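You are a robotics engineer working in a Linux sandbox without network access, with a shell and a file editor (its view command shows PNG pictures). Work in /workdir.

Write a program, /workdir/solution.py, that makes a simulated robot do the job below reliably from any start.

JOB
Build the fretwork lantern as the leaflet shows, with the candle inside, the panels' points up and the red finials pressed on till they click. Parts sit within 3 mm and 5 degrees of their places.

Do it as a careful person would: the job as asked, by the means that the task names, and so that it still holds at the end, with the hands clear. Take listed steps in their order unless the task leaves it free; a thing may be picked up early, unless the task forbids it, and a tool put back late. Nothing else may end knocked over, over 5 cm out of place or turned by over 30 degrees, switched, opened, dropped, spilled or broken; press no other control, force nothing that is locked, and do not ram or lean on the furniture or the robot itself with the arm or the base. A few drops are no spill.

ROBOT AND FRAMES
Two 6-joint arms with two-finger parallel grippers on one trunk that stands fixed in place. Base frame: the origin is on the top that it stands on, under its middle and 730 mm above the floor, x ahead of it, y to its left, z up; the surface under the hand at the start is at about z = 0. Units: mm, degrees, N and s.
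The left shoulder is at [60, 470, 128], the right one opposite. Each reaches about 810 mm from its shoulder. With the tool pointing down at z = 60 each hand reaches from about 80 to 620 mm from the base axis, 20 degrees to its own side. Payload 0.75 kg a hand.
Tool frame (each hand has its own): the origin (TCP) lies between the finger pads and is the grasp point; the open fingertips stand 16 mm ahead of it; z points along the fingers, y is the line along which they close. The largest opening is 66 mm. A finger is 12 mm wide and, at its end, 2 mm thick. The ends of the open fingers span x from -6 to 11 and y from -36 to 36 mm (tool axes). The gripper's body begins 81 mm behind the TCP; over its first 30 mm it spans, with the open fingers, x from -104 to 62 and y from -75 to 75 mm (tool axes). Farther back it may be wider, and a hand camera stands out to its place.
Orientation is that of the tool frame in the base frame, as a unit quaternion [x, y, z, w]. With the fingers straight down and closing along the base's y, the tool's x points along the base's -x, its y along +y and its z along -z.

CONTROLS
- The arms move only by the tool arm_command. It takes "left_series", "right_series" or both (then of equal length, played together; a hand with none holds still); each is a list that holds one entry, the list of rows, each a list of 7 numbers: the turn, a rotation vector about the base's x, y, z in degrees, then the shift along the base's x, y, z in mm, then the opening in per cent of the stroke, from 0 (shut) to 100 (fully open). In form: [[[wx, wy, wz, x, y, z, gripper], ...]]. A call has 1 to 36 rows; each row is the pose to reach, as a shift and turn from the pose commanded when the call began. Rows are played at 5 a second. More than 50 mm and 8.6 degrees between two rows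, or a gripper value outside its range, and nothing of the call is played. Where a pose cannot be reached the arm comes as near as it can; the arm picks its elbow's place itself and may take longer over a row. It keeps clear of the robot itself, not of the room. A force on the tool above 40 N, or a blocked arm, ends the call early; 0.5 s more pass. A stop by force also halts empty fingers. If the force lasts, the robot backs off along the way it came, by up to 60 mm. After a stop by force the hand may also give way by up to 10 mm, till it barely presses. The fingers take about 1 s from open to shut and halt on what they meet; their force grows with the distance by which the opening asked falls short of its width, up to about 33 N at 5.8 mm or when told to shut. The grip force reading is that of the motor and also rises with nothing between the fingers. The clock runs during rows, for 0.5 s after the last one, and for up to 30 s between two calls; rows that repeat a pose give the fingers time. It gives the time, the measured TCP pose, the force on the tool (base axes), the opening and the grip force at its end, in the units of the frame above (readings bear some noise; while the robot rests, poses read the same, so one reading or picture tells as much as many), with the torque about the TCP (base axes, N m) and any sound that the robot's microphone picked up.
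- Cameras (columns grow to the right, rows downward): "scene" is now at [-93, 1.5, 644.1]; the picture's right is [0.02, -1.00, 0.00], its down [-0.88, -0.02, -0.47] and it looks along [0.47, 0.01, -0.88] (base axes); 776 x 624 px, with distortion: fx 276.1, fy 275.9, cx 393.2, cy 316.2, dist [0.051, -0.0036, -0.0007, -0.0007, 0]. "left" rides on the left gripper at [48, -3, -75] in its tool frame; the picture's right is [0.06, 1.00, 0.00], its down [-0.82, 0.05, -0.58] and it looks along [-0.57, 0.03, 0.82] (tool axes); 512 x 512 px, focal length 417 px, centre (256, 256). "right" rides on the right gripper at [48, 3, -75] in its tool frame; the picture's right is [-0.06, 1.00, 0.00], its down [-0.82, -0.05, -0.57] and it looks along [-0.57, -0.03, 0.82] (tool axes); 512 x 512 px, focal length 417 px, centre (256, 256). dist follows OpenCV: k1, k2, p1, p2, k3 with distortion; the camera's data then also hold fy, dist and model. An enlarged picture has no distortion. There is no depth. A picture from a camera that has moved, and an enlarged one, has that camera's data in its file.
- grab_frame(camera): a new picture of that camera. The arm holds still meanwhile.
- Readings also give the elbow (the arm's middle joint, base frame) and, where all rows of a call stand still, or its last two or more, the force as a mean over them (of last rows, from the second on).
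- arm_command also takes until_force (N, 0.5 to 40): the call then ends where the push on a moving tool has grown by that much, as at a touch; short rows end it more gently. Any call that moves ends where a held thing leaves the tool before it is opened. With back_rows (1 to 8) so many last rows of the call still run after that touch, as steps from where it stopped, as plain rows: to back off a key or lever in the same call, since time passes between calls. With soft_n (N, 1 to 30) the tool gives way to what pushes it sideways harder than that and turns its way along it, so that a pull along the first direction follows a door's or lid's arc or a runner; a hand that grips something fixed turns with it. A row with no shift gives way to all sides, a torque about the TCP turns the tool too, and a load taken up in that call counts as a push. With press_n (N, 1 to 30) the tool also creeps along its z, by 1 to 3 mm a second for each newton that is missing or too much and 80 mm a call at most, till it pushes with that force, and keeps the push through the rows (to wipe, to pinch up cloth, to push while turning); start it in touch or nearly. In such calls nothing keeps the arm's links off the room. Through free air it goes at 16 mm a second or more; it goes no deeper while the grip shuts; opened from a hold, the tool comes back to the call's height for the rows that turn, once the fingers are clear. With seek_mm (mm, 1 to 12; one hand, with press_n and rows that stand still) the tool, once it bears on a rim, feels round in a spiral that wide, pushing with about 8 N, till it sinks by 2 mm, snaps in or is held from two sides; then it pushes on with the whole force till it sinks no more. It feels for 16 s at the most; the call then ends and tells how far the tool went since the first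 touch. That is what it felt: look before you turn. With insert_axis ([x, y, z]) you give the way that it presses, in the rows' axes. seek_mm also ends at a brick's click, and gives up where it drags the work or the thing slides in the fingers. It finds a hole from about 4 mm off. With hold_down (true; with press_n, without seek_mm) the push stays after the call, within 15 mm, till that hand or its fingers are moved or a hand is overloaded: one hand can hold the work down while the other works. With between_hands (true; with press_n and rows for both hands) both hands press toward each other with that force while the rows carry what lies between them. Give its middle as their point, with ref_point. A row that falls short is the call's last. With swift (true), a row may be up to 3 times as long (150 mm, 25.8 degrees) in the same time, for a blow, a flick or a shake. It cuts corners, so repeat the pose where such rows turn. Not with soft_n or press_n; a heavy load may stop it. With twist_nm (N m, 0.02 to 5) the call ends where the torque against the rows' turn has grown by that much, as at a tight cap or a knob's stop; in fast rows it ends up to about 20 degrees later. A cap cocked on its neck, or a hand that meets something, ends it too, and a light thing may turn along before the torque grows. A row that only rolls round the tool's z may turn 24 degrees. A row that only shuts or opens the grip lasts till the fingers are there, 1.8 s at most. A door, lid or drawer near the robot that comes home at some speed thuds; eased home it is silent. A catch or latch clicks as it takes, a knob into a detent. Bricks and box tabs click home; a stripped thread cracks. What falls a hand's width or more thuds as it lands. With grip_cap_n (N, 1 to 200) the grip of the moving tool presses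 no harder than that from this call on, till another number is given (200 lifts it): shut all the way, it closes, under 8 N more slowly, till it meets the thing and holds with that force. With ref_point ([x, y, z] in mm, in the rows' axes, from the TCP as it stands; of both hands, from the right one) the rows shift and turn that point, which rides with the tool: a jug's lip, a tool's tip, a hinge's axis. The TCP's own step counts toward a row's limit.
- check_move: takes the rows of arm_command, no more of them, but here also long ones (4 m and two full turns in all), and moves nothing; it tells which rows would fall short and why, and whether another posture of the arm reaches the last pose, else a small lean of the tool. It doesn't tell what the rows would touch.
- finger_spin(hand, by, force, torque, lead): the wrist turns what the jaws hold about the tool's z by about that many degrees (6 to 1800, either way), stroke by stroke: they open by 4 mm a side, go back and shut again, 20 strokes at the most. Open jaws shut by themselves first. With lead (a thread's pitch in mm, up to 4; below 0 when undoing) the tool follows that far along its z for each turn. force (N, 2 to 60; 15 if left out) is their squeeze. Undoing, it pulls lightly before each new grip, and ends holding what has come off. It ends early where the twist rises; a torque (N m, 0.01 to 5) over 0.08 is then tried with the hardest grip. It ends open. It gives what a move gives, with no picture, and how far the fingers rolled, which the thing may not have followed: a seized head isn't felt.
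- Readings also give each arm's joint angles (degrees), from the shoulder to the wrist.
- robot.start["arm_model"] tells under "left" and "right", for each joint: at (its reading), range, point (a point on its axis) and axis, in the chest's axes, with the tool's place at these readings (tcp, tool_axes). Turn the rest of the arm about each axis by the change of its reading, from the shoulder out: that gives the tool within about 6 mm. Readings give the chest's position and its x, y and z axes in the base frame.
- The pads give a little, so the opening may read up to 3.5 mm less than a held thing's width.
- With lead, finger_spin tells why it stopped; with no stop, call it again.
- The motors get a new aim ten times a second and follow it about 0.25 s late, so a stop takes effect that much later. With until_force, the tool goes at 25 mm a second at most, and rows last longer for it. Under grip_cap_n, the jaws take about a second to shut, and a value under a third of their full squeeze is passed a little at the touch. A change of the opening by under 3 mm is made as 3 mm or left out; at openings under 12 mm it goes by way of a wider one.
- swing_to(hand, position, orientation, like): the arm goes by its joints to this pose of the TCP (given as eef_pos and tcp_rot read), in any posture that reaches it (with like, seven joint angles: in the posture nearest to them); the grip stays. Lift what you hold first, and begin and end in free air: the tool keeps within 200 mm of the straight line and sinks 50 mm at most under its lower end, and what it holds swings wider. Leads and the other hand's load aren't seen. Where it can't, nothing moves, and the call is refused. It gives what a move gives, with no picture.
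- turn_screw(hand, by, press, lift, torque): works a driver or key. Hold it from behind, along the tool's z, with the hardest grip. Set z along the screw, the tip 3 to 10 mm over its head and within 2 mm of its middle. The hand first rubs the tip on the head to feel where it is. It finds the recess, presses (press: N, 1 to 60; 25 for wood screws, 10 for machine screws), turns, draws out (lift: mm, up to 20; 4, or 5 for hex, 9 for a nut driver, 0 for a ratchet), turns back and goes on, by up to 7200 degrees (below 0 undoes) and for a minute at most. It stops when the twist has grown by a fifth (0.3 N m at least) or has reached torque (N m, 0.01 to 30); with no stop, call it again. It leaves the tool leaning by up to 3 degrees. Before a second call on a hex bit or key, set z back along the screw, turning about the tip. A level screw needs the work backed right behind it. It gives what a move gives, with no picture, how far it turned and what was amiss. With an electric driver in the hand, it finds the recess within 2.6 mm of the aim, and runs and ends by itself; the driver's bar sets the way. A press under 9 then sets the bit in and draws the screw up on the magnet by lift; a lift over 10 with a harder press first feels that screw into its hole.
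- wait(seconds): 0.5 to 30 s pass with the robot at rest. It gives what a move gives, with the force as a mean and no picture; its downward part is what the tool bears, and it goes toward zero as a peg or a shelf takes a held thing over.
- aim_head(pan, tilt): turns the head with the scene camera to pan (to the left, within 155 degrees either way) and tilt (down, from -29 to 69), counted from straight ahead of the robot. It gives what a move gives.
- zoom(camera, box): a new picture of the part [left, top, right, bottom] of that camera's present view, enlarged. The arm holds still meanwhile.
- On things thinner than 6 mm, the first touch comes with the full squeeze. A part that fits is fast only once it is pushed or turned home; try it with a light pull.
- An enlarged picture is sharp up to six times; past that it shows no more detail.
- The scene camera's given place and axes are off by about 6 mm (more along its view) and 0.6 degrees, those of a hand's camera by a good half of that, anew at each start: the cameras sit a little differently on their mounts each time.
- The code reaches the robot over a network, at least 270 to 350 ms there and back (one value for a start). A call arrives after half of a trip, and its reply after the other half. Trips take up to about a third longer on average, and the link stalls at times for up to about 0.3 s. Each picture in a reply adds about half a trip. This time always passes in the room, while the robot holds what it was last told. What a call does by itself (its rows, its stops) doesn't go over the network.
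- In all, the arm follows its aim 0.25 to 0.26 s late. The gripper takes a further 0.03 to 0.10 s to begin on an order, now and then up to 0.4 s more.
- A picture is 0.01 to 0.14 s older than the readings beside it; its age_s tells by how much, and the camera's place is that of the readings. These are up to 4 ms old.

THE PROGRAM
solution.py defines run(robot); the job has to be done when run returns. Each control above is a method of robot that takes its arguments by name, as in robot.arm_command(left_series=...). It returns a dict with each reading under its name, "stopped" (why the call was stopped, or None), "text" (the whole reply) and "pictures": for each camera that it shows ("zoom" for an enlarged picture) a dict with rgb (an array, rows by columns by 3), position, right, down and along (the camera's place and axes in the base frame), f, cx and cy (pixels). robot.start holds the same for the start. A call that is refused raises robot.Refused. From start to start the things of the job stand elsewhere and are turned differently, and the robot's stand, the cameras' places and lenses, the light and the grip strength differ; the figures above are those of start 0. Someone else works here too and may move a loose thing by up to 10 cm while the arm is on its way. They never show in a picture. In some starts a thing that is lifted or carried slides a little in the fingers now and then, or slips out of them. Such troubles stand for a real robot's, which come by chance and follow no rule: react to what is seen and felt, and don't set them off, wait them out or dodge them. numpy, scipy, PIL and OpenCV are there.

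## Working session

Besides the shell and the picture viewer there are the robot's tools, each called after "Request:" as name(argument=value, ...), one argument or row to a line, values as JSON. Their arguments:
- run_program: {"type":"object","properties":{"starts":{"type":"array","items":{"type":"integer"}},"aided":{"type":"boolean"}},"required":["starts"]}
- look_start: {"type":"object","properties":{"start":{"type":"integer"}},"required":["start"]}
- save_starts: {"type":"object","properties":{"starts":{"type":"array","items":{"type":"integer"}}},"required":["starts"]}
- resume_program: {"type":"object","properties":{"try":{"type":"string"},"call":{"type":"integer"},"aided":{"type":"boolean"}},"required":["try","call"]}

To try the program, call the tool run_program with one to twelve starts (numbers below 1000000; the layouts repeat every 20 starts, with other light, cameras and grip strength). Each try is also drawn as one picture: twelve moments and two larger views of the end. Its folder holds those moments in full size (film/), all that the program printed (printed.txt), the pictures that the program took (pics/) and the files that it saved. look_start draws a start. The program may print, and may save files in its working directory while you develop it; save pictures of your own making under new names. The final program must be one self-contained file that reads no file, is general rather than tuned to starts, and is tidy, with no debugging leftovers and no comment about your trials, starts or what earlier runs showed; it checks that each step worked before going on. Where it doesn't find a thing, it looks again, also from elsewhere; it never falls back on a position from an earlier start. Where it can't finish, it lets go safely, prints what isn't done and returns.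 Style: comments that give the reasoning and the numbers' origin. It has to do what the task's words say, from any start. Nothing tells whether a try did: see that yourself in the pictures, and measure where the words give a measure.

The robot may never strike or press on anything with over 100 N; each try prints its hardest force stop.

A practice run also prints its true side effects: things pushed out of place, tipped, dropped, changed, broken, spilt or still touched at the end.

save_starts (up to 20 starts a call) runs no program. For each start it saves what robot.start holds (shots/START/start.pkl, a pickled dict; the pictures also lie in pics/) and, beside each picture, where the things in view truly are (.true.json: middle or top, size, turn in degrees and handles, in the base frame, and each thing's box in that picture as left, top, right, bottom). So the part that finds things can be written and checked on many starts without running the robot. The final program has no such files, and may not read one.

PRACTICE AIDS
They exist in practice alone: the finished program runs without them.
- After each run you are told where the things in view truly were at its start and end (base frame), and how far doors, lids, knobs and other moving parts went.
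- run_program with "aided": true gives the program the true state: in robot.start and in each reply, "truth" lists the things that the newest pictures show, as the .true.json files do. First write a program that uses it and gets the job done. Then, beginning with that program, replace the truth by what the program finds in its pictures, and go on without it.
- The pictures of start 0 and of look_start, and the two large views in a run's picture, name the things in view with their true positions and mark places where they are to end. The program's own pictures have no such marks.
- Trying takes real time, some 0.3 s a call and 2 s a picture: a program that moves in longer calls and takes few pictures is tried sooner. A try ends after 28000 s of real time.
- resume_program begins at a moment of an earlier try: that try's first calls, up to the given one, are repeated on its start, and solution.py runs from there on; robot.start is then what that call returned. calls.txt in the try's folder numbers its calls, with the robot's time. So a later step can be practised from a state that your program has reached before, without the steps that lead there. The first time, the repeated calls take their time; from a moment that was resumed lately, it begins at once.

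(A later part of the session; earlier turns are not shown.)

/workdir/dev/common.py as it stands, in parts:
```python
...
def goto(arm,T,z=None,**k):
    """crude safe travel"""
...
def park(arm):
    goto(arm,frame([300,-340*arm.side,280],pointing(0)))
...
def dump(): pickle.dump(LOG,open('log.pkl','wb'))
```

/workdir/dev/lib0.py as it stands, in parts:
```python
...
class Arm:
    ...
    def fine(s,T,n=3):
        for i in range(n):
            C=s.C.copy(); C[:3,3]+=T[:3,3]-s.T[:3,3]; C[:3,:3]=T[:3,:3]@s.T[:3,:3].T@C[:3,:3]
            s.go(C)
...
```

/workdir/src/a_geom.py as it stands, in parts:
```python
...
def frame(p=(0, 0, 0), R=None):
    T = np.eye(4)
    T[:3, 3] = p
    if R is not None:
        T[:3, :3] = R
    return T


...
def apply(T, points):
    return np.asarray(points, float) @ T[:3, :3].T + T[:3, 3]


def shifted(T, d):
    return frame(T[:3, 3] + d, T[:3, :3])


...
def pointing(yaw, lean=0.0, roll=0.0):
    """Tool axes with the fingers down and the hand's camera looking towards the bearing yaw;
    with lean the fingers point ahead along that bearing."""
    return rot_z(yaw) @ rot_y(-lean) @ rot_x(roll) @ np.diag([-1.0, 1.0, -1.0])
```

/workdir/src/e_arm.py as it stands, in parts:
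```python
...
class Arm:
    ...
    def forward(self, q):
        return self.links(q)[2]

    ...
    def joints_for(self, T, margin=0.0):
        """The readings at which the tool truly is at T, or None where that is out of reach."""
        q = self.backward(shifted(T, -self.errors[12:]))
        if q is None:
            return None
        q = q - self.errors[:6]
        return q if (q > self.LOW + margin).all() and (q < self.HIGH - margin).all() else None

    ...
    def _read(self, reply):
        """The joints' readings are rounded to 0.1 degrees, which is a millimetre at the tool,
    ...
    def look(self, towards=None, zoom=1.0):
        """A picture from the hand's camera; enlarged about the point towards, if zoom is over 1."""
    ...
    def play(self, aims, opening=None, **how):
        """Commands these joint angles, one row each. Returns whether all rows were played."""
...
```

```bash
cd /workdir && cat dev/common.py dev/t_post.py dev/build.py; sed -n 1,80p dev/load.py
```

```text
# ---- development helpers ----
import pickle,time,sys
np.set_printoptions(precision=2,suppress=True,linewidth=200)
def truth(robot,name,reply=None):
    out=[]
    for t in (reply or robot.start)['truth']:
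        if name in t['name']:
            z=t['foot_top_z'][0]+(TENON if name=='post' else 0)
            out.append(frame([t['centre'][0],t['centre'][1],z],rot_z(t['yaw'])))
    return out
def goto(arm,T,z=None,**k):
    """crude safe travel"""
    z=z or 210
    a=arm.tool
    if a[2,3]<z-5: arm.slide(shifted(a,[0,0,z-a[2,3]]),pace=25)
    B=shifted(T,[0,0,max(0,z-T[2,3])])
    q=arm.joints_for(B)
    if q is None: raise Trouble('goto %s'%arm.backward(B))
    arm.swing(q,**k)
    if T[2,3]<z: arm.slide(T,pace=20)
def calibrate(cal,arm,n):
    for i in range(n):
        qs=[q for q in cal.postures(arm,120) if arm.tool_at(q)[2,3]>185 and min(arm.tool_at(arm.q+(q-arm.q)*t)[2,3] for t in (.25,.5,.75))>180][:40]
        q=max(qs,key=lambda q:cal.worth(arm,q)-np.abs(q-arm.q).max()/100)
        arm.swing(q); v=arm.look(); ok=cal.observe(arm,v,[])
        if not ok: print('calib miss',arm.name,i)
def keep(v):
    return dict(rgb=v.rgb,position=v.pose[:3,3],right=v.pose[:3,0],down=v.pose[:3,1],along=v.pose[:3,2],f=v.f,cx=v.centre[0]+.5,cy=v.centre[1]+.5,tool=getattr(v,'tool',None))
def aim_at(arm,P,R,dist,up=-0.3):
    return frame(np.array(P)-R@apply(arm.mount,unit([0,up,1.])*dist),R)
def park(arm):
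    goto(arm,frame([300,-340*arm.side,280],pointing(0)))
LOG=[]
_play=Arm.play
def _logged(self,aims,opening=None,**how):
    q0,a0=self.q.copy(),self.aim.copy()
    r=_play(self,aims,opening,**how)
    LOG.append(dict(arm=self.name,q0=q0,a0=a0,aims=np.array(aims),q=self.q.copy(),aim=self.aim.copy(),band=self.band.copy(),droop=self.droop.copy(),how=how,goal=getattr(self,'_goal',None),reply={k:v for k,v in self.reply.items() if k not in('truth','pictures')}))
    self._goal=None
    return r
Arm.play=_logged
_follow=Arm.follow
def _fl(self,path,**how):
    self._goal=np.array(path[-1]); return _follow(self,path,**how)
Arm.follow=_fl
def dump(): pickle.dump(LOG,open('log.pkl','wb'))
def run(robot):
    L,R=Arm(robot,'left'),Arm(robot,'right')
    L.errors,R.errors,F=pickle.load(open('/workdir/dev/cal0.pkl','rb'))
    park(R)
    P=truth(robot,'post')[3]
    G=frame(apply(P,[3.5*-1*-1*0,0,92]),pointing(0)); L.grip(36); goto(L,shifted(G,[0,0,50]),z=200); L.settle(shifted(G,[0,0,50]))
    v=L.look(); P=fit_pose([v],POST,P,[2,2,1,.5,.5,2]).pose
    G=P@frame([3,0,92],pointing(0)); L.slide(G); L.settle(G)
    print('grip',L.grip(0)); held=inv(L.tool)@P; L.slide(shifted(L.tool,[0,0,40]),pace=5,free=False)
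    # corner with the grooves inward
    k=[k for k in range(4) if abs(wrap(yaw_of(F)+90*k+0))<45][0]
    S=frame(R=rot_z(90*k))@frame([PITCH,PITCH,FOOT_TOP])
    state=dict(F=F,held=held)
    def see():
        v=L.look(apply(L.tool,[0,0,60]),1.0)
        p=fit_pose([v],POST,v.tool@state['held'],[1.5,1,1.5,1,1,1],FOOT.placed(state['F']),tries=600)
        f=fit_pose([v],FOOT,state['F'],[1.5,1.5,.3,.1,.1,1],POST.placed(p.pose),tries=600)
        state['F']=f.pose; state['held']=inv(v.tool)@p.pose
        rel=inv(f.pose@S)@p.pose
        return np.r_[apply(rel,[0,0,-TENON]),to_rotvec(rel[:3,:3])],(round(p.support,2),round(f.support,2))
    def goal(dx,dy,dz): return state['F']@S@frame([dx,dy,TENON+dz])@inv(state['held'])
    goto(L,goal(0,0,15),z=170); print(see())
    tip=lambda:apply(state['held'],[0,0,-TENON])
    for off in ((0,0),(0,0),(0,0),(.5,0),(0,.5),(1,0),(0,-1),(1.5,1.5)):
        n=len(LOG)
        L.slide(goal(*off,3),pace=5); see(); L.settle(goal(*off,2),.25,tip()); a=see()[0]; n=len(LOG)-n
        L.slide(goal(*off,-6),pace=2,free=False); f=L.reply['left_wrist_force']; b=see()[0]
        print('plain',off,n,a,'->',b,f)
        L.slide(goal(b[0],b[1],6),pace=3,free=False)
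    for off,mm in (((1,0),3),((-1.5,1.5),4),((0,2.5),4)):
        L.slide(goal(*off,3),pace=5); see(); L.settle(goal(*off,1),.4,tip()); a=see()[0]; t=L.reply['clock']; F0=state['F']
        L.play([L.q-L.droop]*3,press_n=10,seek_mm=mm); txt=[l for l in L.reply['text'].split('\n') if not l.startswith(('left_','right_','chest','head','clock'))]
        b=see()[0]; print('seek',off,a,'->',b,round(L.reply['clock']-t,1),L.reply['left_wrist_force'],difference(state['F'],F0),L.reply['stopped'],txt)
        L.lose_aim(); L.slide(goal(b[0],b[1],12),pace=3,free=False); print(see()); L.fix_aim()
    print(L.band,L.droop)
    dump()
"""build.py [tail...]: solution.py = src/*.py (+ a development tail)"""
import glob,sys
text=''.join(open(f).read() for f in sorted(glob.glob('/workdir/src/*.py')))
for t in sys.argv[1:]:
    text+='\n\n'+open(t).read()
open('/workdir/solution.py','w').write(text)
compile(text,'solution.py','exec')
print(len(text.split('\n')),'lines')
import glob,os,pickle,time,sys
for _f in sorted(glob.glob('/workdir/src/*.py')):
    exec(compile(open(_f).read(),_f,'exec'))
np.set_printoptions(precision=2,suppress=True,linewidth=200)
def draw(view,items,scale=2,others=()):
    im=cv2.resize(view.rgb,None,fx=scale,fy=scale,interpolation=cv2.INTER_CUBIC)
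    for k,(shape,T) in enumerate(items):
        oth=list(others)+[s for j,(sh,P) in enumerate(items) if j!=k for s in sh.placed(P)]
        m=Matches(view,shape,T,oth,np.eye(6)*1e-3)
        if not m.count: continue
        hit=((np.abs(m.offset)<2*np.hypot(.55,.1*m.scale)[:,None])&(m.strength>.25)).any(axis=1)
        for u,h in zip(m.uv,hit):
            cv2.circle(im,tuple(int(v) for v in np.round(((u+.5)*scale-.5)*16)),int(16*max(1,scale*.6)),(0,255,255) if h else (255,0,255),-1,cv2.LINE_AA,4)
    return im
def save(name,ims,cols=3):
    if not isinstance(ims,list): ims=[ims]
    h=max(i.shape[0] for i in ims); w=max(i.shape[1] for i in ims); cols=min(cols,len(ims))
    W=np.zeros((h*((len(ims)+cols-1)//cols),w*cols,3),np.uint8)
    for k,i in enumerate(ims): W[k//cols*h:k//cols*h+i.shape[0],k%cols*w:k%cols*w+i.shape[1]]=i
    cv2.imwrite(name,W[...,::-1])
def resid(view,shape,T,others=()):
    """mean residual (mm, outward +) by tag"""
    m=Matches(view,shape,T,others,np.eye(6)*.15)
    out={}
    k=np.argmax(m.strength*np.exp(-.5*(m.offset/m.scale[:,None]/.8)**2),axis=1)
    o=m.offset[np.arange(m.count),k]/m.scale; s=m.strength[np.arange(m.count),k]
    for t in np.unique(m.rows[:,8]):
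        sel=(m.rows[:,8]==t)&(s>.3)&(np.abs(o)<1.5)
        if sel.sum()>2: out[int(t)]=round(float(np.median(o[sel])),2)
    return out
import json
def picture(path):
    d=json.load(open(path[:-4]+'.json')); d['rgb']=cv2.imread(path)[...,::-1].copy(); return d
class Rb:
    def __init__(s,start): s.start=pickle.load(open(f'/workdir/shots/{start}/start.pkl','rb'))
def handview(arm,path):
    v=View(picture(path)); v.q=arm.backward(v.pose@inv(arm.mount)); v.pose=arm.camera_at(v.q); v.tool=arm.tool_at(v.q); return v
def measure(views,make,p0,T,sig=(6,6,6,2,2,4),others=(),cam=(.3,.3,.3,.1,.1,.1),psig=1.0,its=6,win=1.0,verbose=True):
    """fit the parameters of make(**p) and one pose; each view may be a little off"""
    p=dict(p0); keys=list(p)
    T=fit_pose(views,make(**p),T,list(sig),others,tries=3000).pose
    D=np.zeros((len(views),6)); n=len(keys); N=n+6+6*len(views)
    for it in range(its):
        sh=make(**p); shs=[make(**{**p,k:p[k]+1e-3}) for k in keys]
        H=np.zeros((N,N)); g=np.zeros(N); rs=[]
        for i,v in enumerate(views):
            P=nudged(T,D[i]); m=Matches(v,sh,P,others,np.eye(6)*.3)
            if not m.count: continue
            eye=apply(inv(P),v.eye); rows=sh.seen_from(eye)
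            idx=np.argmin(((m.rows[:,None,:6]-rows[None,:,:6])**2).sum(2),axis=1)
            Jp=np.zeros((m.count,n))
            for k,s2 in enumerate(shs):
                r2=s2.seen_from(eye)
                if len(r2)==len(rows): Jp[:,k]=((v.project(apply(P,r2[idx,:3]))-m.uv)*m.normal).sum(1)/1e-3
            wd=np.hypot(.6,m.scale*max(.15,win*.6**it))
            a=m.strength*np.exp(-.5*(m.offset/wd[:,None])**2); k=a.argmax(1); o=m.offset[np.arange(m.count),k]; w=(a.max(1)/(a.max(1)+.2))/wd**2/3
            J=np.zeros((m.count,N)); J[:,:n]=Jp; J[:,n:n+6]=m.jacobian; J[:,n+6+6*i:n+12+6*i]=m.jacobian
            H+=J.T@(J*w[:,None]); g+=J.T@(w*o); rs.append(np.mean(a.max(1)>.15))
        pr=np.r_[np.full(n,psig**-2),np.full(6,1e-2),np.tile(np.array(cam)**-2.,len(views))]
        x0=np.r_[[p[k]-p0[k] for k in keys],np.zeros(6),D.ravel()]
        C=np.linalg.inv(H+np.diag(pr)); x=C@(g-pr*x0)
        for k,key in enumerate(keys): p[key]+=x[k]
        T=nudged(T,x[n:n+6]); D+=x[n+6:].reshape(-1,6)
    if verbose:
        print(' '.join(f'{k}={p[k]:.2f}({np.sqrt(C[i,i]):.2f})' for i,k in enumerate(keys))); print('  pose',T[:3,3],round(yaw_of(T),2),round(tilt_of(T),2),'support',np.round(rs,2))
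    return p,T,[nudged(T,d) for d in D]
```

View /workdir/start0/pics/000_scene.png

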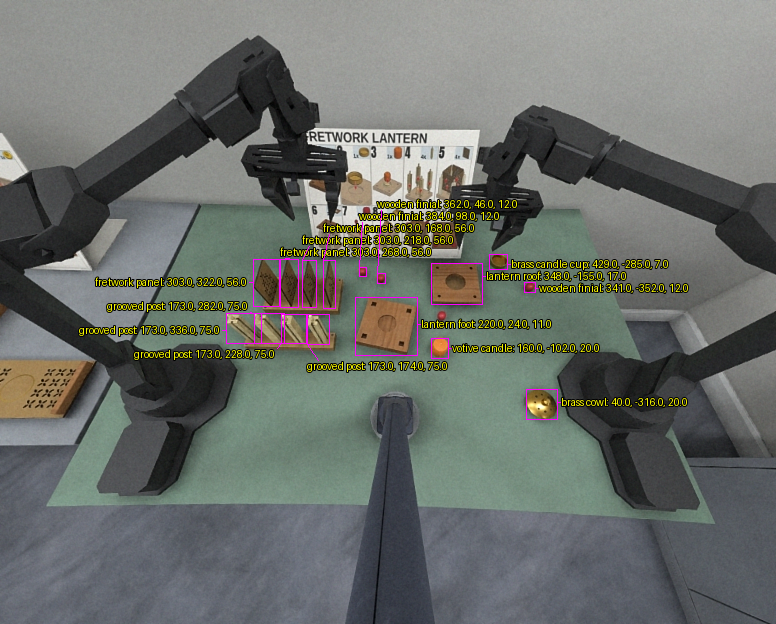

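```bash
cd /workdir && ls shots/0 shots/0/pics runs pics; python3 - <<'E'
import json,glob
for s in range(20):
    d=json.load(open(glob.glob(f'shots/{s}/pics/*scene*.true.json')[0]))
    d=d if isinstance(d,list) else d.get('things',d)
    out=[]
    for t in d:
        n=t['name']
        if 'post' in n and 'rack' not in n or ('panel' in n and 'rack' not in n): continue
        out.append(f"{n.replace('lantern ','')[:8]}({t['centre'][0]:.0f},{t['centre'][1]:.0f},{t.get('yaw',0):.0f})")
    print(s,' '.join(out))
print(d[0])
E
```

```text
pics:

runs:
002_start0
003_start0
004_start0
005_start0
006_start0
007_start15
008_start0
008_start3
008_start6
009_start0
009_start3
010_start0
011_start0
012_start0
013_start0
014_start0

shots/0:
pics
start.pkl

shots/0/pics:
000_left.json
000_left.png
000_left.true.json
000_right.json
000_right.png
000_right.true.json
000_scene.json
000_scene.png
000_scene.true.json
0 foot(220,24,168) brass ca(429,-285,40) votive c(160,-102,-34) roof(348,-155,-90) brass co(40,-316,-137) wooden f(341,-352,-132) wooden f(384,98,-40) wooden f(362,46,-123)
1 foot(342,39,165) brass ca(96,53,-50) votive c(109,-230,85) roof(418,-129,-89) brass co(216,-140,118) wooden f(280,-270,-18) wooden f(342,-265,111) wooden f(435,-312,-131)
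2 foot(163,17,131) brass ca(142,-193,7) votive c(295,-44,117) roof(348,-155,-90) brass co(345,-299,136) wooden f(20,-196,-27) wooden f(249,-227,117) wooden f(288,101,123)
3 foot(228,40,-85) brass ca(177,-354,-34) votive c(339,-47,141) roof(348,-155,-90) brass co(20,-289,144) wooden f(98,-332,-17) wooden f(27,-76,-121) wooden f(82,-84,78)
4 foot(274,1,-96) brass ca(117,-346,-74) votive c(205,-247,-50) roof(348,-155,-90) brass co(454,-298,-39) wooden f(153,-104,-131) wooden f(80,-181,163) wooden f(104,-286,137)
5 foot(108,209,134) brass ca(241,-238,68) votive c(386,-37,10) roof(398,-205,-90) brass co(91,-244,33) wooden f(300,-401,104) wooden f(326,63,-43) wooden f(257,38,-90)
6 foot(190,42,-89) brass ca(66,-161,-152) votive c(149,-76,18) roof(348,-155,-90) brass co(316,21,95) wooden f(222,-220,128) wooden f(165,-340,-39) wooden f(252,-292,70)
7 foot(175,-36,37) brass ca(203,-280,0) votive c(109,-173,37) roof(359,-154,-94) brass co(272,-381,103) wooden f(-10,-204,-68) wooden f(18,91,13) wooden f(47,-130,5)
8 foot(345,14,114) brass ca(71,-155,108) votive c(243,-334,145) roof(394,-205,-97) brass co(530,-343,41) wooden f(77,145,-52) wooden f(157,-76,97) wooden f(263,-252,37)
9 foot(109,232,-30) brass ca(414,57,-171) votive c(163,-150,-67) roof(454,-181,-88) brass co(367,-318,157) wooden f(475,126,69) wooden f(227,-300,180) wooden f(398,-16,169)
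10 foot(246,8,-93) brass ca(42,-166,-49) votive c(383,9,137) roof(348,-155,-90) brass co(207,-284,-100) wooden f(230,-186,90) wooden f(116,14,-22) wooden f(76,-34,59)
11 foot(419,-57,-92) brass ca(247,-23,142) votive c(228,-223,-68) roof(448,-255,-90) brass co(40,-187,37) wooden f(396,-350,55) wooden f(248,-130,-13) wooden f(325,-399,-145)
12 foot(272,61,77) brass ca(146,-103,26) votive c(96,-239,138) roof(342,-158,-93) brass co(337,-390,-13) wooden f(198,-326,-88) wooden f(430,-255,165) wooden f(173,-202,109)
13 foot(336,64,-158) brass ca(489,-244,71) votive c(348,-134,60) roof(466,-129,-91) brass co(174,-158,-175) wooden f(342,-219,-159) wooden f(239,-74,-40) wooden f(126,-243,-131)
14 foot(318,47,-3) brass ca(213,-175,151) votive c(8,-204,-136) roof(333,-125,-98) brass co(295,-285,-13) wooden f(197,-95,-52) wooden f(159,-267,-49) wooden f(43,-286,-20)
15 foot(58,261,128) brass ca(267,-46,-84) votive c(199,-188,-133) roof(343,-154,-91) brass co(195,-318,153) wooden f(254,89,61) wooden f(-69,-99,172) wooden f(140,-104,70)
16 foot(425,59,-135) brass ca(247,-177,96) votive c(234,-12,-171) roof(396,-149,-117) brass co(108,-247,141) wooden f(190,128,171) wooden f(219,-264,5) wooden f(285,110,96)
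17 foot(228,48,-88) brass ca(376,14,176) votive c(377,99,-10) roof(345,-183,-84) brass co(305,-318,-30) wooden f(-29,-212,-125) wooden f(100,-144,0) wooden f(112,4,-107)
18 foot(220,38,-117) brass ca(362,-46,12) votive c(178,-112,91) roof(348,-155,-90) brass co(402,-356,122) wooden f(81,-108,146) wooden f(177,-390,-29) wooden f(252,-261,-121)
19 foot(52,224,-52) brass ca(146,-179,-38) votive c(368,27,7) roof(405,-176,-89) brass co(255,-340,111) wooden f(233,-101,58) wooden f(381,-77,130) wooden f(288,43,124)
{'name': 'lantern foot', 'centre': [52.0, 224.0, 11.0], 'size': [128.0, 128.0, 22.0], 'yaw': -52.0, 'tilt': 0, 'foot_top_z': [0.0, 22.0], 'box': [213, 348, 320, 455]}
```

```bash
cd /workdir && cat > dev/t_fine.py <<'E'
def run(robot):
    L,R=Arm(robot,'left'),Arm(robot,'right')
    L.errors,R.errors,F=pickle.load(open('/workdir/dev/cal0.pkl','rb'))
    park(R)
    goto(L,frame([250,60,150],pointing(0)),z=200)
    time.sleep(3)
    L.look(); q0=L.q.copy(); a0=L.aim.copy(); out=[]
    def step(tag,aims):
        L.play(aims); qr=L.q.copy(); L.look(); out.append((tag,np.array(aims[-1]),qr,L.q.copy(),L.reply['clock']))
    for i in range(4): step('hold',[a0]*2)
    for j in (2,4,1):
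        b=L.band[j]
        for k in list(np.arange(0.6,1.7,0.15))+list(np.arange(-0.6,-1.7,-0.15))+[0]:
            a=a0.copy(); a[j]+=k*b; step('j%d'%j,[a]*2)
    pickle.dump((q0,a0,out),open('fine.pkl','wb'))
E
python3 dev/build.py dev/common.py dev/t_fine.py
```

```text
878 lines
```

Request:
run_program(
  starts=[0],
)

```text
start 0: the program ran to its end; ended at 111 s after 116 calls; force stops 0; side effects: none; picture: runs/015_start0/film.png
truly, at the start (base frame, mm): lantern foot middle [220.0, 24.0, 11.0], turned 168.0 degrees; grooved post middle [173.0, 336.0, 75.0], turned 0.0 degrees; fretwork panel middle [303.0, 322.0, 56.0], turned 0.0 degrees; grooved post middle [173.0, 282.0, 75.0], turned 90.0 degrees; fretwork panel middle [303.0, 268.0, 56.0], turned 0.0 degrees; grooved post middle [173.0, 228.0, 75.0], turned -90.0 degrees; fretwork panel middle [303.0, 218.0, 56.0], turned 0.0 degrees; grooved post middle [173.0, 174.0, 75.0], turned 0.0 degrees; fretwork panel middle [303.0, 168.0, 56.0], turned 0.0 degrees; brass candle cup middle [429.0, -285.0, 7.0], turned 40.0 degrees; votive candle middle [160.0, -102.0, 20.0], turned -34.0 degrees; lantern roof middle [348.0, -155.0, 17.0], turned -90.0 degrees; brass cowl middle [40.0, -316.0, 20.0], turned -137.0 degrees; wooden finial middle [341.0, -352.0, 12.0], turned -132.0 degrees; wooden finial middle [384.0, 98.0, 12.0], turned -40.0 degrees; wooden finial middle [362.0, 46.0, 12.0], turned -123.0 degrees
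truly, at the end (base frame, mm): lantern foot middle [220.0, 24.0, 11.0], turned 168.0 degrees; grooved post middle [173.0, 336.0, 75.0], turned 0.0 degrees; fretwork panel middle [303.0, 322.0, 56.0], turned 0.0 degrees; grooved post middle [173.0, 282.0, 75.0], turned 90.0 degrees; fretwork panel middle [303.0, 268.0, 56.0], turned 0.0 degrees; grooved post middle [173.0, 228.0, 75.0], turned -90.0 degrees; fretwork panel middle [303.0, 218.0, 56.0], turned 0.0 degrees; grooved post middle [173.0, 174.0, 75.0], turned 0.0 degrees; fretwork panel middle [303.0, 168.0, 56.0], turned 0.0 degrees; brass candle cup middle [429.0, -285.0, 7.0], turned 40.0 degrees; votive candle middle [160.0, -102.0, 20.0], turned -34.0 degrees; lantern roof middle [348.0, -155.0, 17.0], turned -90.0 degrees; brass cowl middle [40.0, -316.0, 20.0], turned -137.0 degrees; wooden finial middle [341.0, -352.0, 12.0], turned -132.0 degrees; wooden finial middle [384.0, 98.0, 12.0], turned -40.0 degrees; wooden finial middle [362.0, 46.0, 12.0], turned -123.0 degrees
```

```bash
cd /workdir && python3 - <<'E'
import pickle,numpy as np
np.set_printoptions(precision=3,suppress=True,linewidth=200)
q0,a0,out=pickle.load(open('runs/015_start0/fine.pkl','rb'))
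print(q0,q0-a0)
for tag,a,qr,q,t in out:
    print(tag,'%6.3f'%((a-a0).sum()),q-q0,(qr-q)[:3])
E
```

```text
[65.261 18.95  79.352 -0.105 80.326 65.352] [-0.176  1.128  0.397  0.187  0.243 -0.26 ]
hold  0.000 [ 0.005  0.006 -0.03   0.002  0.003  0.004] [ 0.003 -0.034  0.05 ]
hold  0.000 [ 0.014 -0.013 -0.018  0.01  -0.008  0.012] [-0.001 -0.013  0.018]
hold  0.000 [ 0.013 -0.023 -0.024  0.014 -0.008  0.009] [-0.001 -0.016  0.022]
hold  0.000 [ 0.012 -0.034 -0.027  0.018 -0.013  0.007] [-0.004 -0.028  0.042]
j2  0.303 [ 0.007 -0.035  0.005  0.008  0.219 -0.026] [ 0.004 -0.044  0.053]
j2  0.379 [ 0.013 -0.036  0.004  0.004  0.178 -0.022] [ 0.003 -0.031  0.035]
j2  0.455 [ 0.02  -0.036  0.039 -0.002  0.088 -0.016] [-0.005 -0.036  0.027]
j2  0.530 [ 0.058 -0.031  0.286 -0.009 -0.079  0.029] [-0.035 -0.044  0.034]
j2  0.606 [ 0.058 -0.04   0.374 -0.012 -0.207  0.027] [-0.036 -0.026  0.03 ]
j2  0.682 [ 0.019 -0.084  0.773 -0.022 -0.451 -0.007] [ 0.013 -0.037  0.022]
j2  0.758 [ 0.014 -0.088  0.8   -0.023 -0.451 -0.011] [ 0.024 -0.042  0.028]
j2  0.834 [ 0.019 -0.114  0.775 -0.014 -0.168  0.001] [ 0.017 -0.026  0.066]
j2 -0.303 [ 0.043 -0.12   0.231 -0.182 -0.133  0.019] [-0.003 -0.01   0.021]
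j2 -0.379 [ 0.049 -0.132  0.208 -0.185 -0.154  0.023] [-0.01  -0.002 -0.006]
j2 -0.455 [ 0.056 -0.133  0.149 -0.191 -0.119  0.025] [-0.012 -0.044  0.022]
j2 -0.530 [ 0.044 -0.075 -0.275 -0.203  0.073  0.028] [-0.002 -0.08   0.127]
j2 -0.606 [ 0.045 -0.086 -0.358 -0.239 -0.195  0.025] [ 0.002 -0.062  0.07 ]
j2 -0.682 [ 0.052 -0.09  -0.392 -0.245 -0.195  0.029] [ 0.048 -0.102  0.137]
j2 -0.758 [ 0.054 -0.109 -0.385 -0.25  -0.22   0.028] [ 0.04  -0.085  0.094]
j2 -0.834 [ 0.077 -0.136 -0.402 -0.247 -0.187  0.031] [ 0.033  0.014 -0.02 ]
j2  0.000 [ 0.107 -0.132 -0.297 -0.277 -0.284  0.071] [ 0.008 -0.    -0.013]
j4  0.084 [ 0.115 -0.13  -0.24  -0.281 -0.301  0.073] [ 0.009 -0.016  0.009]
j4  0.105 [ 0.123 -0.137 -0.191 -0.286 -0.312  0.076] [ 0.007  0.003 -0.003]
j4  0.126 [ 0.11  -0.182 -0.017 -0.268 -0.298  0.046] [ 0.016  0.025 -0.026]
j4  0.147 [ 0.106 -0.181  0.02  -0.272 -0.306  0.04 ] [ 0.026  0.011 -0.026]
j4  0.169 [ 0.113 -0.193  0.059 -0.276 -0.307  0.049] [ 0.009  0.021 -0.024]
j4  0.190 [ 0.105 -0.154  0.01  -0.283 -0.025  0.049] [0.021 0.003 0.043]
j4  0.211 [ 0.106 -0.154 -0.009 -0.288  0.     0.05 ] [ 0.02  -0.008  0.061]
j4  0.232 [ 0.107 -0.153 -0.011 -0.29   0.003  0.049] [ 0.019 -0.009  0.063]
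j4 -0.084 [ 0.106 -0.157 -0.005 -0.287 -0.008  0.048] [ 0.02  -0.005  0.057]
j4 -0.105 [ 0.111 -0.15  -0.035 -0.285 -0.005  0.052] [ 0.021 -0.011  0.066]
j4 -0.126 [ 0.109 -0.158 -0.022 -0.278 -0.026  0.051] [0.028 0.009 0.035]
j4 -0.147 [ 0.112 -0.152 -0.052 -0.272 -0.022  0.055] [0.029 0.003 0.044]
j4 -0.169 [ 0.105 -0.136 -0.095 -0.268 -0.014  0.047] [ 0.025 -0.018  0.077]
j4 -0.190 [ 0.109 -0.13  -0.123 -0.264 -0.013  0.05 ] [ 0.032 -0.007  0.061]
j4 -0.211 [ 0.14  -0.172 -0.041 -0.25  -0.097  0.081] [-0.01  -0.006 -0.035]
j4 -0.232 [ 0.132 -0.153 -0.089 -0.245 -0.079  0.071] [-0.003 -0.037  0.011]
j4  0.000 [ 0.141 -0.151 -0.094 -0.239 -0.153  0.082] [-0.05  -0.053  0.022]
j1  0.360 [ 0.125 -0.16  -0.085 -0.245 -0.253  0.062] [-0.041 -0.007  0.016]
j1  0.450 [ 0.127 -0.14  -0.077 -0.25  -0.251  0.058] [-0.031  0.004  0.018]
j1  0.540 [ 0.143  0.07  -0.076 -0.183 -0.033  0.069] [-0.028 -0.033  0.018]
j1  0.631 [ 0.136  0.105 -0.11  -0.18  -0.021  0.065] [-0.015 -0.06   0.078]
j1  0.721 [ 0.133  0.115 -0.104 -0.171 -0.02   0.063] [-0.018 -0.041  0.046]
j1  0.811 [ 0.13   0.15  -0.105 -0.169 -0.195  0.063] [ 0.004 -0.054  0.074]
j1  0.901 [ 0.126  0.177 -0.009 -0.171 -0.265  0.053] [ 0.014 -0.03   0.016]
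j1  0.991 [ 0.113  0.208  0.005 -0.167 -0.278  0.044] [ 0.016 -0.02  -0.003]
j1 -0.360 [ 0.128  0.077  0.113 -0.199 -0.459  0.071] [-0.005 -0.004  0.011]
j1 -0.450 [ 0.131  0.027  0.153 -0.204 -0.348  0.073] [-0.012  0.007  0.008]
j1 -0.540 [ 0.14  -0.015  0.175 -0.213 -0.351  0.078] [-0.009  0.005 -0.007]
j1 -0.631 [ 0.149 -0.027  0.136 -0.24  -0.207  0.085] [-0.043 -0.021  0.052]
j1 -0.721 [ 0.144 -0.056  0.102 -0.243 -0.143  0.076] [-0.033 -0.014  0.038]
j1 -0.811 [ 0.144 -0.329  0.11  -0.241 -0.363  0.071] [-0.042  0.006 -0.017]
j1 -0.901 [ 0.145 -0.371  0.135 -0.24  -0.329  0.071] [-0.041  0.002  0.005]
j1 -0.991 [ 0.161 -0.44   0.171 -0.226 -0.145  0.092] [-0.026 -0.003  0.003]
j1  0.000 [ 0.121 -0.47   0.39  -0.203 -0.416  0.049] [-0.003 -0.02  -0.008]
```

```bash
cd /workdir && cat > dev/t_fine.py <<'E'
def run(robot):
    L,R=Arm(robot,'left'),Arm(robot,'right')
    L.errors,R.errors,F=pickle.load(open('/workdir/dev/cal0.pkl','rb'))
    park(R)
    goto(L,frame([250,60,150],pointing(0)),z=200)
    time.sleep(3)
    L.look(); q0=L.q.copy(); a0=L.aim.copy(); out=[]
    def step(tag,aims):
        aim=aims[-1]; T=L.forward(aim); t=L.reply['clock']
        L._read(robot.swing_to(hand=L.name, position=T[:3, 3].tolist(),orientation=Rotation.from_matrix(T[:3, :3]).as_quat().tolist(),like=np.insert(aim, 2, 0).tolist()))
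        qr=L.q.copy(); L.look(); out.append((tag,np.array(aims[-1]),qr,L.q.copy(),L.reply['clock']-t))
    for i in range(2): step('hold',[a0]*2)
    print(L.reply['text'])
    for j in (2,4,1):
        b=L.band[j]
        for k in list(np.arange(0.6,1.7,0.15))+list(np.arange(-0.6,-1.7,-0.15))+[0]:
            a=a0.copy(); a[j]+=k*b*(2 if j==4 else 1); step('j%d'%j,[a]*2)
    pickle.dump((q0,a0,out),open('fine.pkl','wb'))
E
python3 dev/build.py dev/common.py dev/t_fine.py
```

```text
881 lines
```

Request:
run_program(
  starts=[0],
)

```text
start 0: the program ran to its end; ended at 97 s after 112 calls; force stops 0; side effects: none; picture: runs/016_start0/film.png
truly, at the start (base frame, mm): lantern foot middle [220.0, 24.0, 11.0], turned 168.0 degrees; grooved post middle [173.0, 336.0, 75.0], turned 0.0 degrees; fretwork panel middle [303.0, 322.0, 56.0], turned 0.0 degrees; grooved post middle [173.0, 282.0, 75.0], turned 90.0 degrees; fretwork panel middle [303.0, 268.0, 56.0], turned 0.0 degrees; grooved post middle [173.0, 228.0, 75.0], turned -90.0 degrees; fretwork panel middle [303.0, 218.0, 56.0], turned 0.0 degrees; grooved post middle [173.0, 174.0, 75.0], turned 0.0 degrees; fretwork panel middle [303.0, 168.0, 56.0], turned 0.0 degrees; brass candle cup middle [429.0, -285.0, 7.0], turned 40.0 degrees; votive candle middle [160.0, -102.0, 20.0], turned -34.0 degrees; lantern roof middle [348.0, -155.0, 17.0], turned -90.0 degrees; brass cowl middle [40.0, -316.0, 20.0], turned -137.0 degrees; wooden finial middle [341.0, -352.0, 12.0], turned -132.0 degrees; wooden finial middle [384.0, 98.0, 12.0], turned -40.0 degrees; wooden finial middle [362.0, 46.0, 12.0], turned -123.0 degrees
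truly, at the end (base frame, mm): lantern foot middle [220.0, 24.0, 11.0], turned 168.0 degrees; grooved post middle [173.0, 336.0, 75.0], turned 0.0 degrees; fretwork panel middle [303.0, 322.0, 56.0], turned 0.0 degrees; grooved post middle [173.0, 282.0, 75.0], turned 90.0 degrees; fretwork panel middle [303.0, 268.0, 56.0], turned 0.0 degrees; grooved post middle [173.0, 228.0, 75.0], turned -90.0 degrees; fretwork panel middle [303.0, 218.0, 56.0], turned 0.0 degrees; grooved post middle [173.0, 174.0, 75.0], turned 0.0 degrees; fretwork panel middle [303.0, 168.0, 56.0], turned 0.0 degrees; brass candle cup middle [429.0, -285.0, 7.0], turned 40.0 degrees; votive candle middle [160.0, -102.0, 20.0], turned -34.0 degrees; lantern roof middle [348.0, -155.0, 17.0], turned -90.0 degrees; brass cowl middle [40.0, -316.0, 20.0], turned -137.0 degrees; wooden finial middle [341.0, -352.0, 12.0], turned -132.0 degrees; wooden finial middle [384.0, 98.0, 12.0], turned -40.0 degrees; wooden finial middle [362.0, 46.0, 12.0], turned -123.0 degrees
clock: 16.8
left_eef_pos: [251.2, 56.4, 149.6]
left_tcp_rot: [-0.001, 1.0, -0.011, 0.008]
left_wrist_force: [-0.1, -1.5, 1.1]
left_torque: [0.02, 0.0, 0.06]
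left_opening: 66.1
left_grasp_force: 0.0
left_joint angles: [65.3, 18.9, 0.0, 79.4, -0.3, 80.2, 65.4]
left_elbow: [124.1, 331.1, 393.0]
right_eef_pos: [304.2, -346.5, 283.0]
right_tcp_rot: [-0.003, 0.999, -0.044, 0.018]
right_wrist_force: [1.3, -0.1, 0.4]
right_torque: [0.0, 0.02, 0.01]
right_opening: 66.1
right_grasp_force: 0.0
right_joint angles: [30.7, -15.0, 0.0, 95.6, -5.4, 100.2, 29.5]
right_elbow: [43.1, -480.1, 433.1]
chest position: [0.1, 0.2, 128.1]
chest axes: [[1.0, 0.0, 0.0], [0.0, 1.0, 0.0], [0.0, 0.0, 1.0]]
head pan, tilt: [1.3, 62.1]
```

```bash
cd /workdir && python3 - <<'E'
import pickle,numpy as np
np.set_printoptions(precision=2,suppress=True,linewidth=200)
q0,a0,out=pickle.load(open('runs/016_start0/fine.pkl','rb'))
print(q0,q0-a0)
for tag,a,qr,q,t in out:
    print(tag,'%5.2f'%((a-a0).sum()),q-q0,round(t,1))
E
```

```text
[65.3  18.94 79.37 -0.26 80.19 65.42] [-0.09  1.13  0.39  0.03  0.11 -0.01]
hold  0.00 [-0.    0.    0.    0.01 -0.   -0.01] 4.6
hold  0.00 [ 0.   -0.03  0.04  0.01 -0.02 -0.01] 1.5
j2  0.30 [-0.01  0.01  0.06  0.01  0.1  -0.04] 1.6
j2  0.38 [-0.02  0.    0.08  0.01  0.11 -0.05] 1.5
j2  0.46 [ 0.   -0.    0.11  0.    0.05 -0.03] 1.6
j2  0.53 [-0.   -0.    0.14 -0.    0.04 -0.04] 1.5
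j2  0.61 [-0.   -0.01  0.19 -0.01 -0.04 -0.04] 1.6
j2  0.68 [ 0.03 -0.1   0.57 -0.01 -0.21 -0.01] 1.5
j2  0.76 [ 0.03 -0.1   0.6  -0.01 -0.22 -0.01] 1.6
j2  0.84 [ 0.02 -0.08  0.74 -0.03 -0.21 -0.02] 1.7
j2 -0.30 [ 0.03 -0.06  0.11 -0.05  0.11 -0.  ] 1.6
j2 -0.38 [ 0.04 -0.08  0.07 -0.06  0.11 -0.  ] 1.5
j2 -0.46 [ 0.05 -0.11  0.05 -0.08  0.17 -0.01] 1.6
j2 -0.53 [ 0.05 -0.1   0.02 -0.12 -0.05 -0.01] 1.5
j2 -0.61 [ 0.06 -0.11 -0.01 -0.12 -0.07 -0.  ] 1.6
j2 -0.68 [ 0.06 -0.06 -0.24 -0.11  0.13 -0.01] 1.5
j2 -0.76 [ 0.06 -0.07 -0.28 -0.12  0.13 -0.02] 1.6
j2 -0.84 [ 0.07 -0.14 -0.46  0.05  0.08  0.01] 1.5
j2  0.00 [ 0.06 -0.12 -0.26  0.07 -0.04 -0.  ] 1.6
j4  0.16 [ 0.07 -0.13 -0.22  0.06 -0.03  0.  ] 1.5
j4  0.20 [ 0.06 -0.14 -0.16  0.06 -0.04 -0.01] 1.6
j4  0.25 [ 0.07 -0.15 -0.13  0.06 -0.03 -0.  ] 1.5
j4  0.29 [ 0.06 -0.13 -0.08  0.06 -0.04  0.  ] 1.6
j4  0.33 [ 0.05 -0.13 -0.05  0.06 -0.03 -0.  ] 1.6
j4  0.37 [ 0.08 -0.16 -0.01  0.05  0.13  0.03] 1.6
j4  0.41 [ 0.08 -0.19  0.06  0.05  0.12  0.03] 1.5
j4  0.45 [ 0.08 -0.18  0.05  0.04  0.14  0.03] 1.6
j4 -0.16 [ 0.08 -0.19  0.06  0.04  0.15  0.02] 1.5
j4 -0.20 [ 0.08 -0.18  0.05  0.04  0.14  0.03] 1.6
j4 -0.25 [ 0.08 -0.19  0.05  0.05  0.13  0.03] 1.5
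j4 -0.29 [ 0.07 -0.18  0.01  0.06  0.13  0.02] 1.6
j4 -0.33 [ 0.06 -0.18 -0.01  0.06  0.13  0.01] 1.5
j4 -0.37 [ 0.06 -0.18 -0.08 -0.14 -0.18 -0.  ] 1.5
j4 -0.41 [ 0.05 -0.18 -0.06 -0.13 -0.2  -0.  ] 1.6
j4 -0.45 [ 0.06 -0.16 -0.09 -0.13 -0.2   0.  ] 1.5
j4  0.00 [ 0.06 -0.17  0.   -0.12 -0.37  0.  ] 1.6
j1  0.36 [ 0.07 -0.16  0.05  0.13 -0.34  0.  ] 1.5
j1  0.45 [ 0.06 -0.18  0.1  -0.05  0.03 -0.  ] 1.6
j1  0.54 [ 0.06 -0.1   0.07 -0.05  0.03 -0.01] 1.5
j1  0.63 [ 0.06 -0.11  0.16 -0.04 -0.05  0.01] 1.6
j1  0.72 [ 0.07 -0.02  0.01 -0.05 -0.27  0.01] 1.5
j1  0.81 [ 0.04  0.19  0.07  0.02  0.01 -0.02] 1.5
j1  0.90 [ 0.04  0.2   0.07  0.02  0.01 -0.02] 1.6
j1  0.99 [ 0.05  0.24  0.08  0.03 -0.16 -0.01] 1.5
j1 -0.36 [ 0.04  0.23  0.08 -0.01 -0.05 -0.02] 1.6
j1 -0.45 [ 0.04  0.2   0.08 -0.02 -0.02 -0.02] 1.5
j1 -0.54 [ 0.05  0.17  0.06 -0.02  0.03 -0.01] 1.6
j1 -0.63 [ 0.03  0.12  0.03 -0.03  0.11 -0.04] 1.5
j1 -0.72 [ 0.06 -0.2   0.07 -0.02 -0.13  0.  ] 1.5
j1 -0.81 [ 0.06 -0.23  0.1  -0.02 -0.15 -0.01] 1.6
j1 -0.90 [ 0.06 -0.28  0.12 -0.02 -0.01 -0.01] 1.5
j1 -0.99 [ 0.07 -0.3   0.04 -0.03  0.09  0.01] 1.6
j1  0.00 [ 0.04 -0.3   0.08 -0.01 -0.31 -0.03] 1.5
```

```bash
cd /workdir && cat > dev/t_fine.py <<'E'
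def run(robot):
    L,R=Arm(robot,'left'),Arm(robot,'right')
    L.errors,R.errors,F=pickle.load(open('/workdir/dev/cal0.pkl','rb'))
    park(R)
    G=frame([250,60,150],pointing(0))
    goto(L,G,z=200)
    rng=np.random.default_rng(0)
    tip=[0,0,100]
    qg=L.joints_for(G); droop=L.droop.copy(); band=L.band.copy()
    print(droop,band, L.joints_for(shifted(G,[0,0,15]))-qg)
    for name,back,n,extra in (('vert15',[0,0,15],6,0),('vert15 slow',[0,0,15],15,0),('all',[0,0,15],8,1),('all fast',[0,0,15],3,1),('vert6',[0,0,6],4,0)):
        res=[]
        for i in range(7):
            off=np.r_[rng.normal(0,.5,2),0] if i>1 else np.zeros(3)
            q1=L.joints_for(shifted(G,off)); q0=L.joints_for(shifted(G,off+back))
            if extra:
                d=q0-q1; d=np.where(np.abs(d)<1.0,np.where(d<0,-1,1)*1.0,d); q0=q1+d
            way=np.sign(q1-q0)*(np.abs(q1-q0)>.05)
            up=[q0-droop-way*band]*3
            down=[q0+(q1-q0)*k/n-droop+way*band for k in range(0,n+1)]
            L.play(up+down+down[-1:]*2); L.look()
            res.append(np.r_[apply(L.tool,tip)-apply(G,tip)-off,L.q-q1])
        res=np.array(res); print(name,'\n mean',res.mean(0),'\n sd',res.std(0))
E
python3 dev/build.py dev/common.py dev/t_fine.py
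```

```text
886 lines
```

Request:
run_program(
  starts=[0],
)

```text
start 0: the program ran to its end; ended at 151 s after 75 calls; force stops 0; side effects: none; picture: runs/017_start0/film.png
truly, at the start (base frame, mm): lantern foot middle [220.0, 24.0, 11.0], turned 168.0 degrees; grooved post middle [173.0, 336.0, 75.0], turned 0.0 degrees; fretwork panel middle [303.0, 322.0, 56.0], turned 0.0 degrees; grooved post middle [173.0, 282.0, 75.0], turned 90.0 degrees; fretwork panel middle [303.0, 268.0, 56.0], turned 0.0 degrees; grooved post middle [173.0, 228.0, 75.0], turned -90.0 degrees; fretwork panel middle [303.0, 218.0, 56.0], turned 0.0 degrees; grooved post middle [173.0, 174.0, 75.0], turned 0.0 degrees; fretwork panel middle [303.0, 168.0, 56.0], turned 0.0 degrees; brass candle cup middle [429.0, -285.0, 7.0], turned 40.0 degrees; votive candle middle [160.0, -102.0, 20.0], turned -34.0 degrees; lantern roof middle [348.0, -155.0, 17.0], turned -90.0 degrees; brass cowl middle [40.0, -316.0, 20.0], turned -137.0 degrees; wooden finial middle [341.0, -352.0, 12.0], turned -132.0 degrees; wooden finial middle [384.0, 98.0, 12.0], turned -40.0 degrees; wooden finial middle [362.0, 46.0, 12.0], turned -123.0 degrees
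truly, at the end (base frame, mm): lantern foot middle [220.0, 24.0, 11.0], turned 168.0 degrees; grooved post middle [173.0, 336.0, 75.0], turned 0.0 degrees; fretwork panel middle [303.0, 322.0, 56.0], turned 0.0 degrees; grooved post middle [173.0, 282.0, 75.0], turned 90.0 degrees; fretwork panel middle [303.0, 268.0, 56.0], turned 0.0 degrees; grooved post middle [173.0, 228.0, 75.0], turned -90.0 degrees; fretwork panel middle [303.0, 218.0, 56.0], turned 0.0 degrees; grooved post middle [173.0, 174.0, 75.0], turned 0.0 degrees; fretwork panel middle [303.0, 168.0, 56.0], turned 0.0 degrees; brass candle cup middle [429.0, -285.0, 7.0], turned 40.0 degrees; votive candle middle [160.0, -102.0, 20.0], turned -34.0 degrees; lantern roof middle [348.0, -155.0, 17.0], turned -90.0 degrees; brass cowl middle [40.0, -316.0, 20.0], turned -137.0 degrees; wooden finial middle [341.0, -352.0, 12.0], turned -132.0 degrees; wooden finial middle [384.0, 98.0, 12.0], turned -40.0 degrees; wooden finial middle [362.0, 46.0, 12.0], turned -123.0 degrees
[ 0.02  1.15  0.39 -0.06  0.12  0.15] [0.24 0.6  0.51 0.11 0.14 0.25] [ 0.   -0.36 -2.34  0.    2.7   0.  ]
vert15 
 mean [ 0.56  0.55 -0.06 -0.13 -0.12  0.2   0.06 -0.15 -0.16] 
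 sd [0.43 0.4  0.93 0.07 0.17 0.3  0.07 0.32 0.07]
vert15 slow 
 mean [ 0.02  0.2  -0.37 -0.06 -0.03  0.12  0.07 -0.09 -0.11] 
 sd [0.48 0.41 0.47 0.06 0.12 0.27 0.07 0.25 0.06]
all 
 mean [-0.34  0.26 -1.07 -0.06 -0.02  0.23  0.12 -0.19 -0.2 ] 
 sd [0.69 0.68 1.12 0.08 0.19 0.17 0.12 0.21 0.13]
all fast 
 mean [-0.37 -0.28 -0.21 -0.05 -0.08  0.16  0.17 -0.19 -0.29] 
 sd [0.45 0.53 0.44 0.12 0.08 0.14 0.1  0.14 0.14]
vert6 
 mean [-0.19 -0.07 -1.24 -0.06 -0.04  0.31  0.13 -0.34 -0.32] 
 sd [0.5  0.61 1.02 0.07 0.07 0.25 0.03 0.28 0.07]
```

```bash
cd /workdir && head -5 runs/017_start0/calls.txt | cut -c1-200; tail -2 runs/017_start0/calls.txt | cut -c1-200; python3 dev/mont.py /tmp/m.png 4 480 shots/{1,5,8,9,11,13,15,16,17,19,3,12}/pics/000_scene.png; cat dev/mont.py
```

```text
1 0.9 s swing_to
2 4.4 s arm_command
3 5.4 s swing_to
4 8.4 s arm_command
5 10.7 s arm_command
74 150.1 s arm_command
75 150.4 s grab_frame
import sys
from PIL import Image, ImageDraw
# usage: mont.py out cols width files...
out=sys.argv[1]; cols=int(sys.argv[2]); w=int(sys.argv[3]); fs=sys.argv[4:]
ims=[Image.open(f).convert('RGB') for f in fs]
ims=[i.resize((w,int(i.height*w/i.width)),Image.LANCZOS) for i in ims]
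h=max(i.height for i in ims)
W=Image.new('RGB',(cols*w,h*((len(ims)+cols-1)//cols)))
for k,i in enumerate(ims):
    ImageDraw.Draw(i).text((3,3),fs[k].split('/')[-1],fill=(255,255,0))
    W.paste(i,((k%cols)*w,(k//cols)*h))
W.save(out)
```

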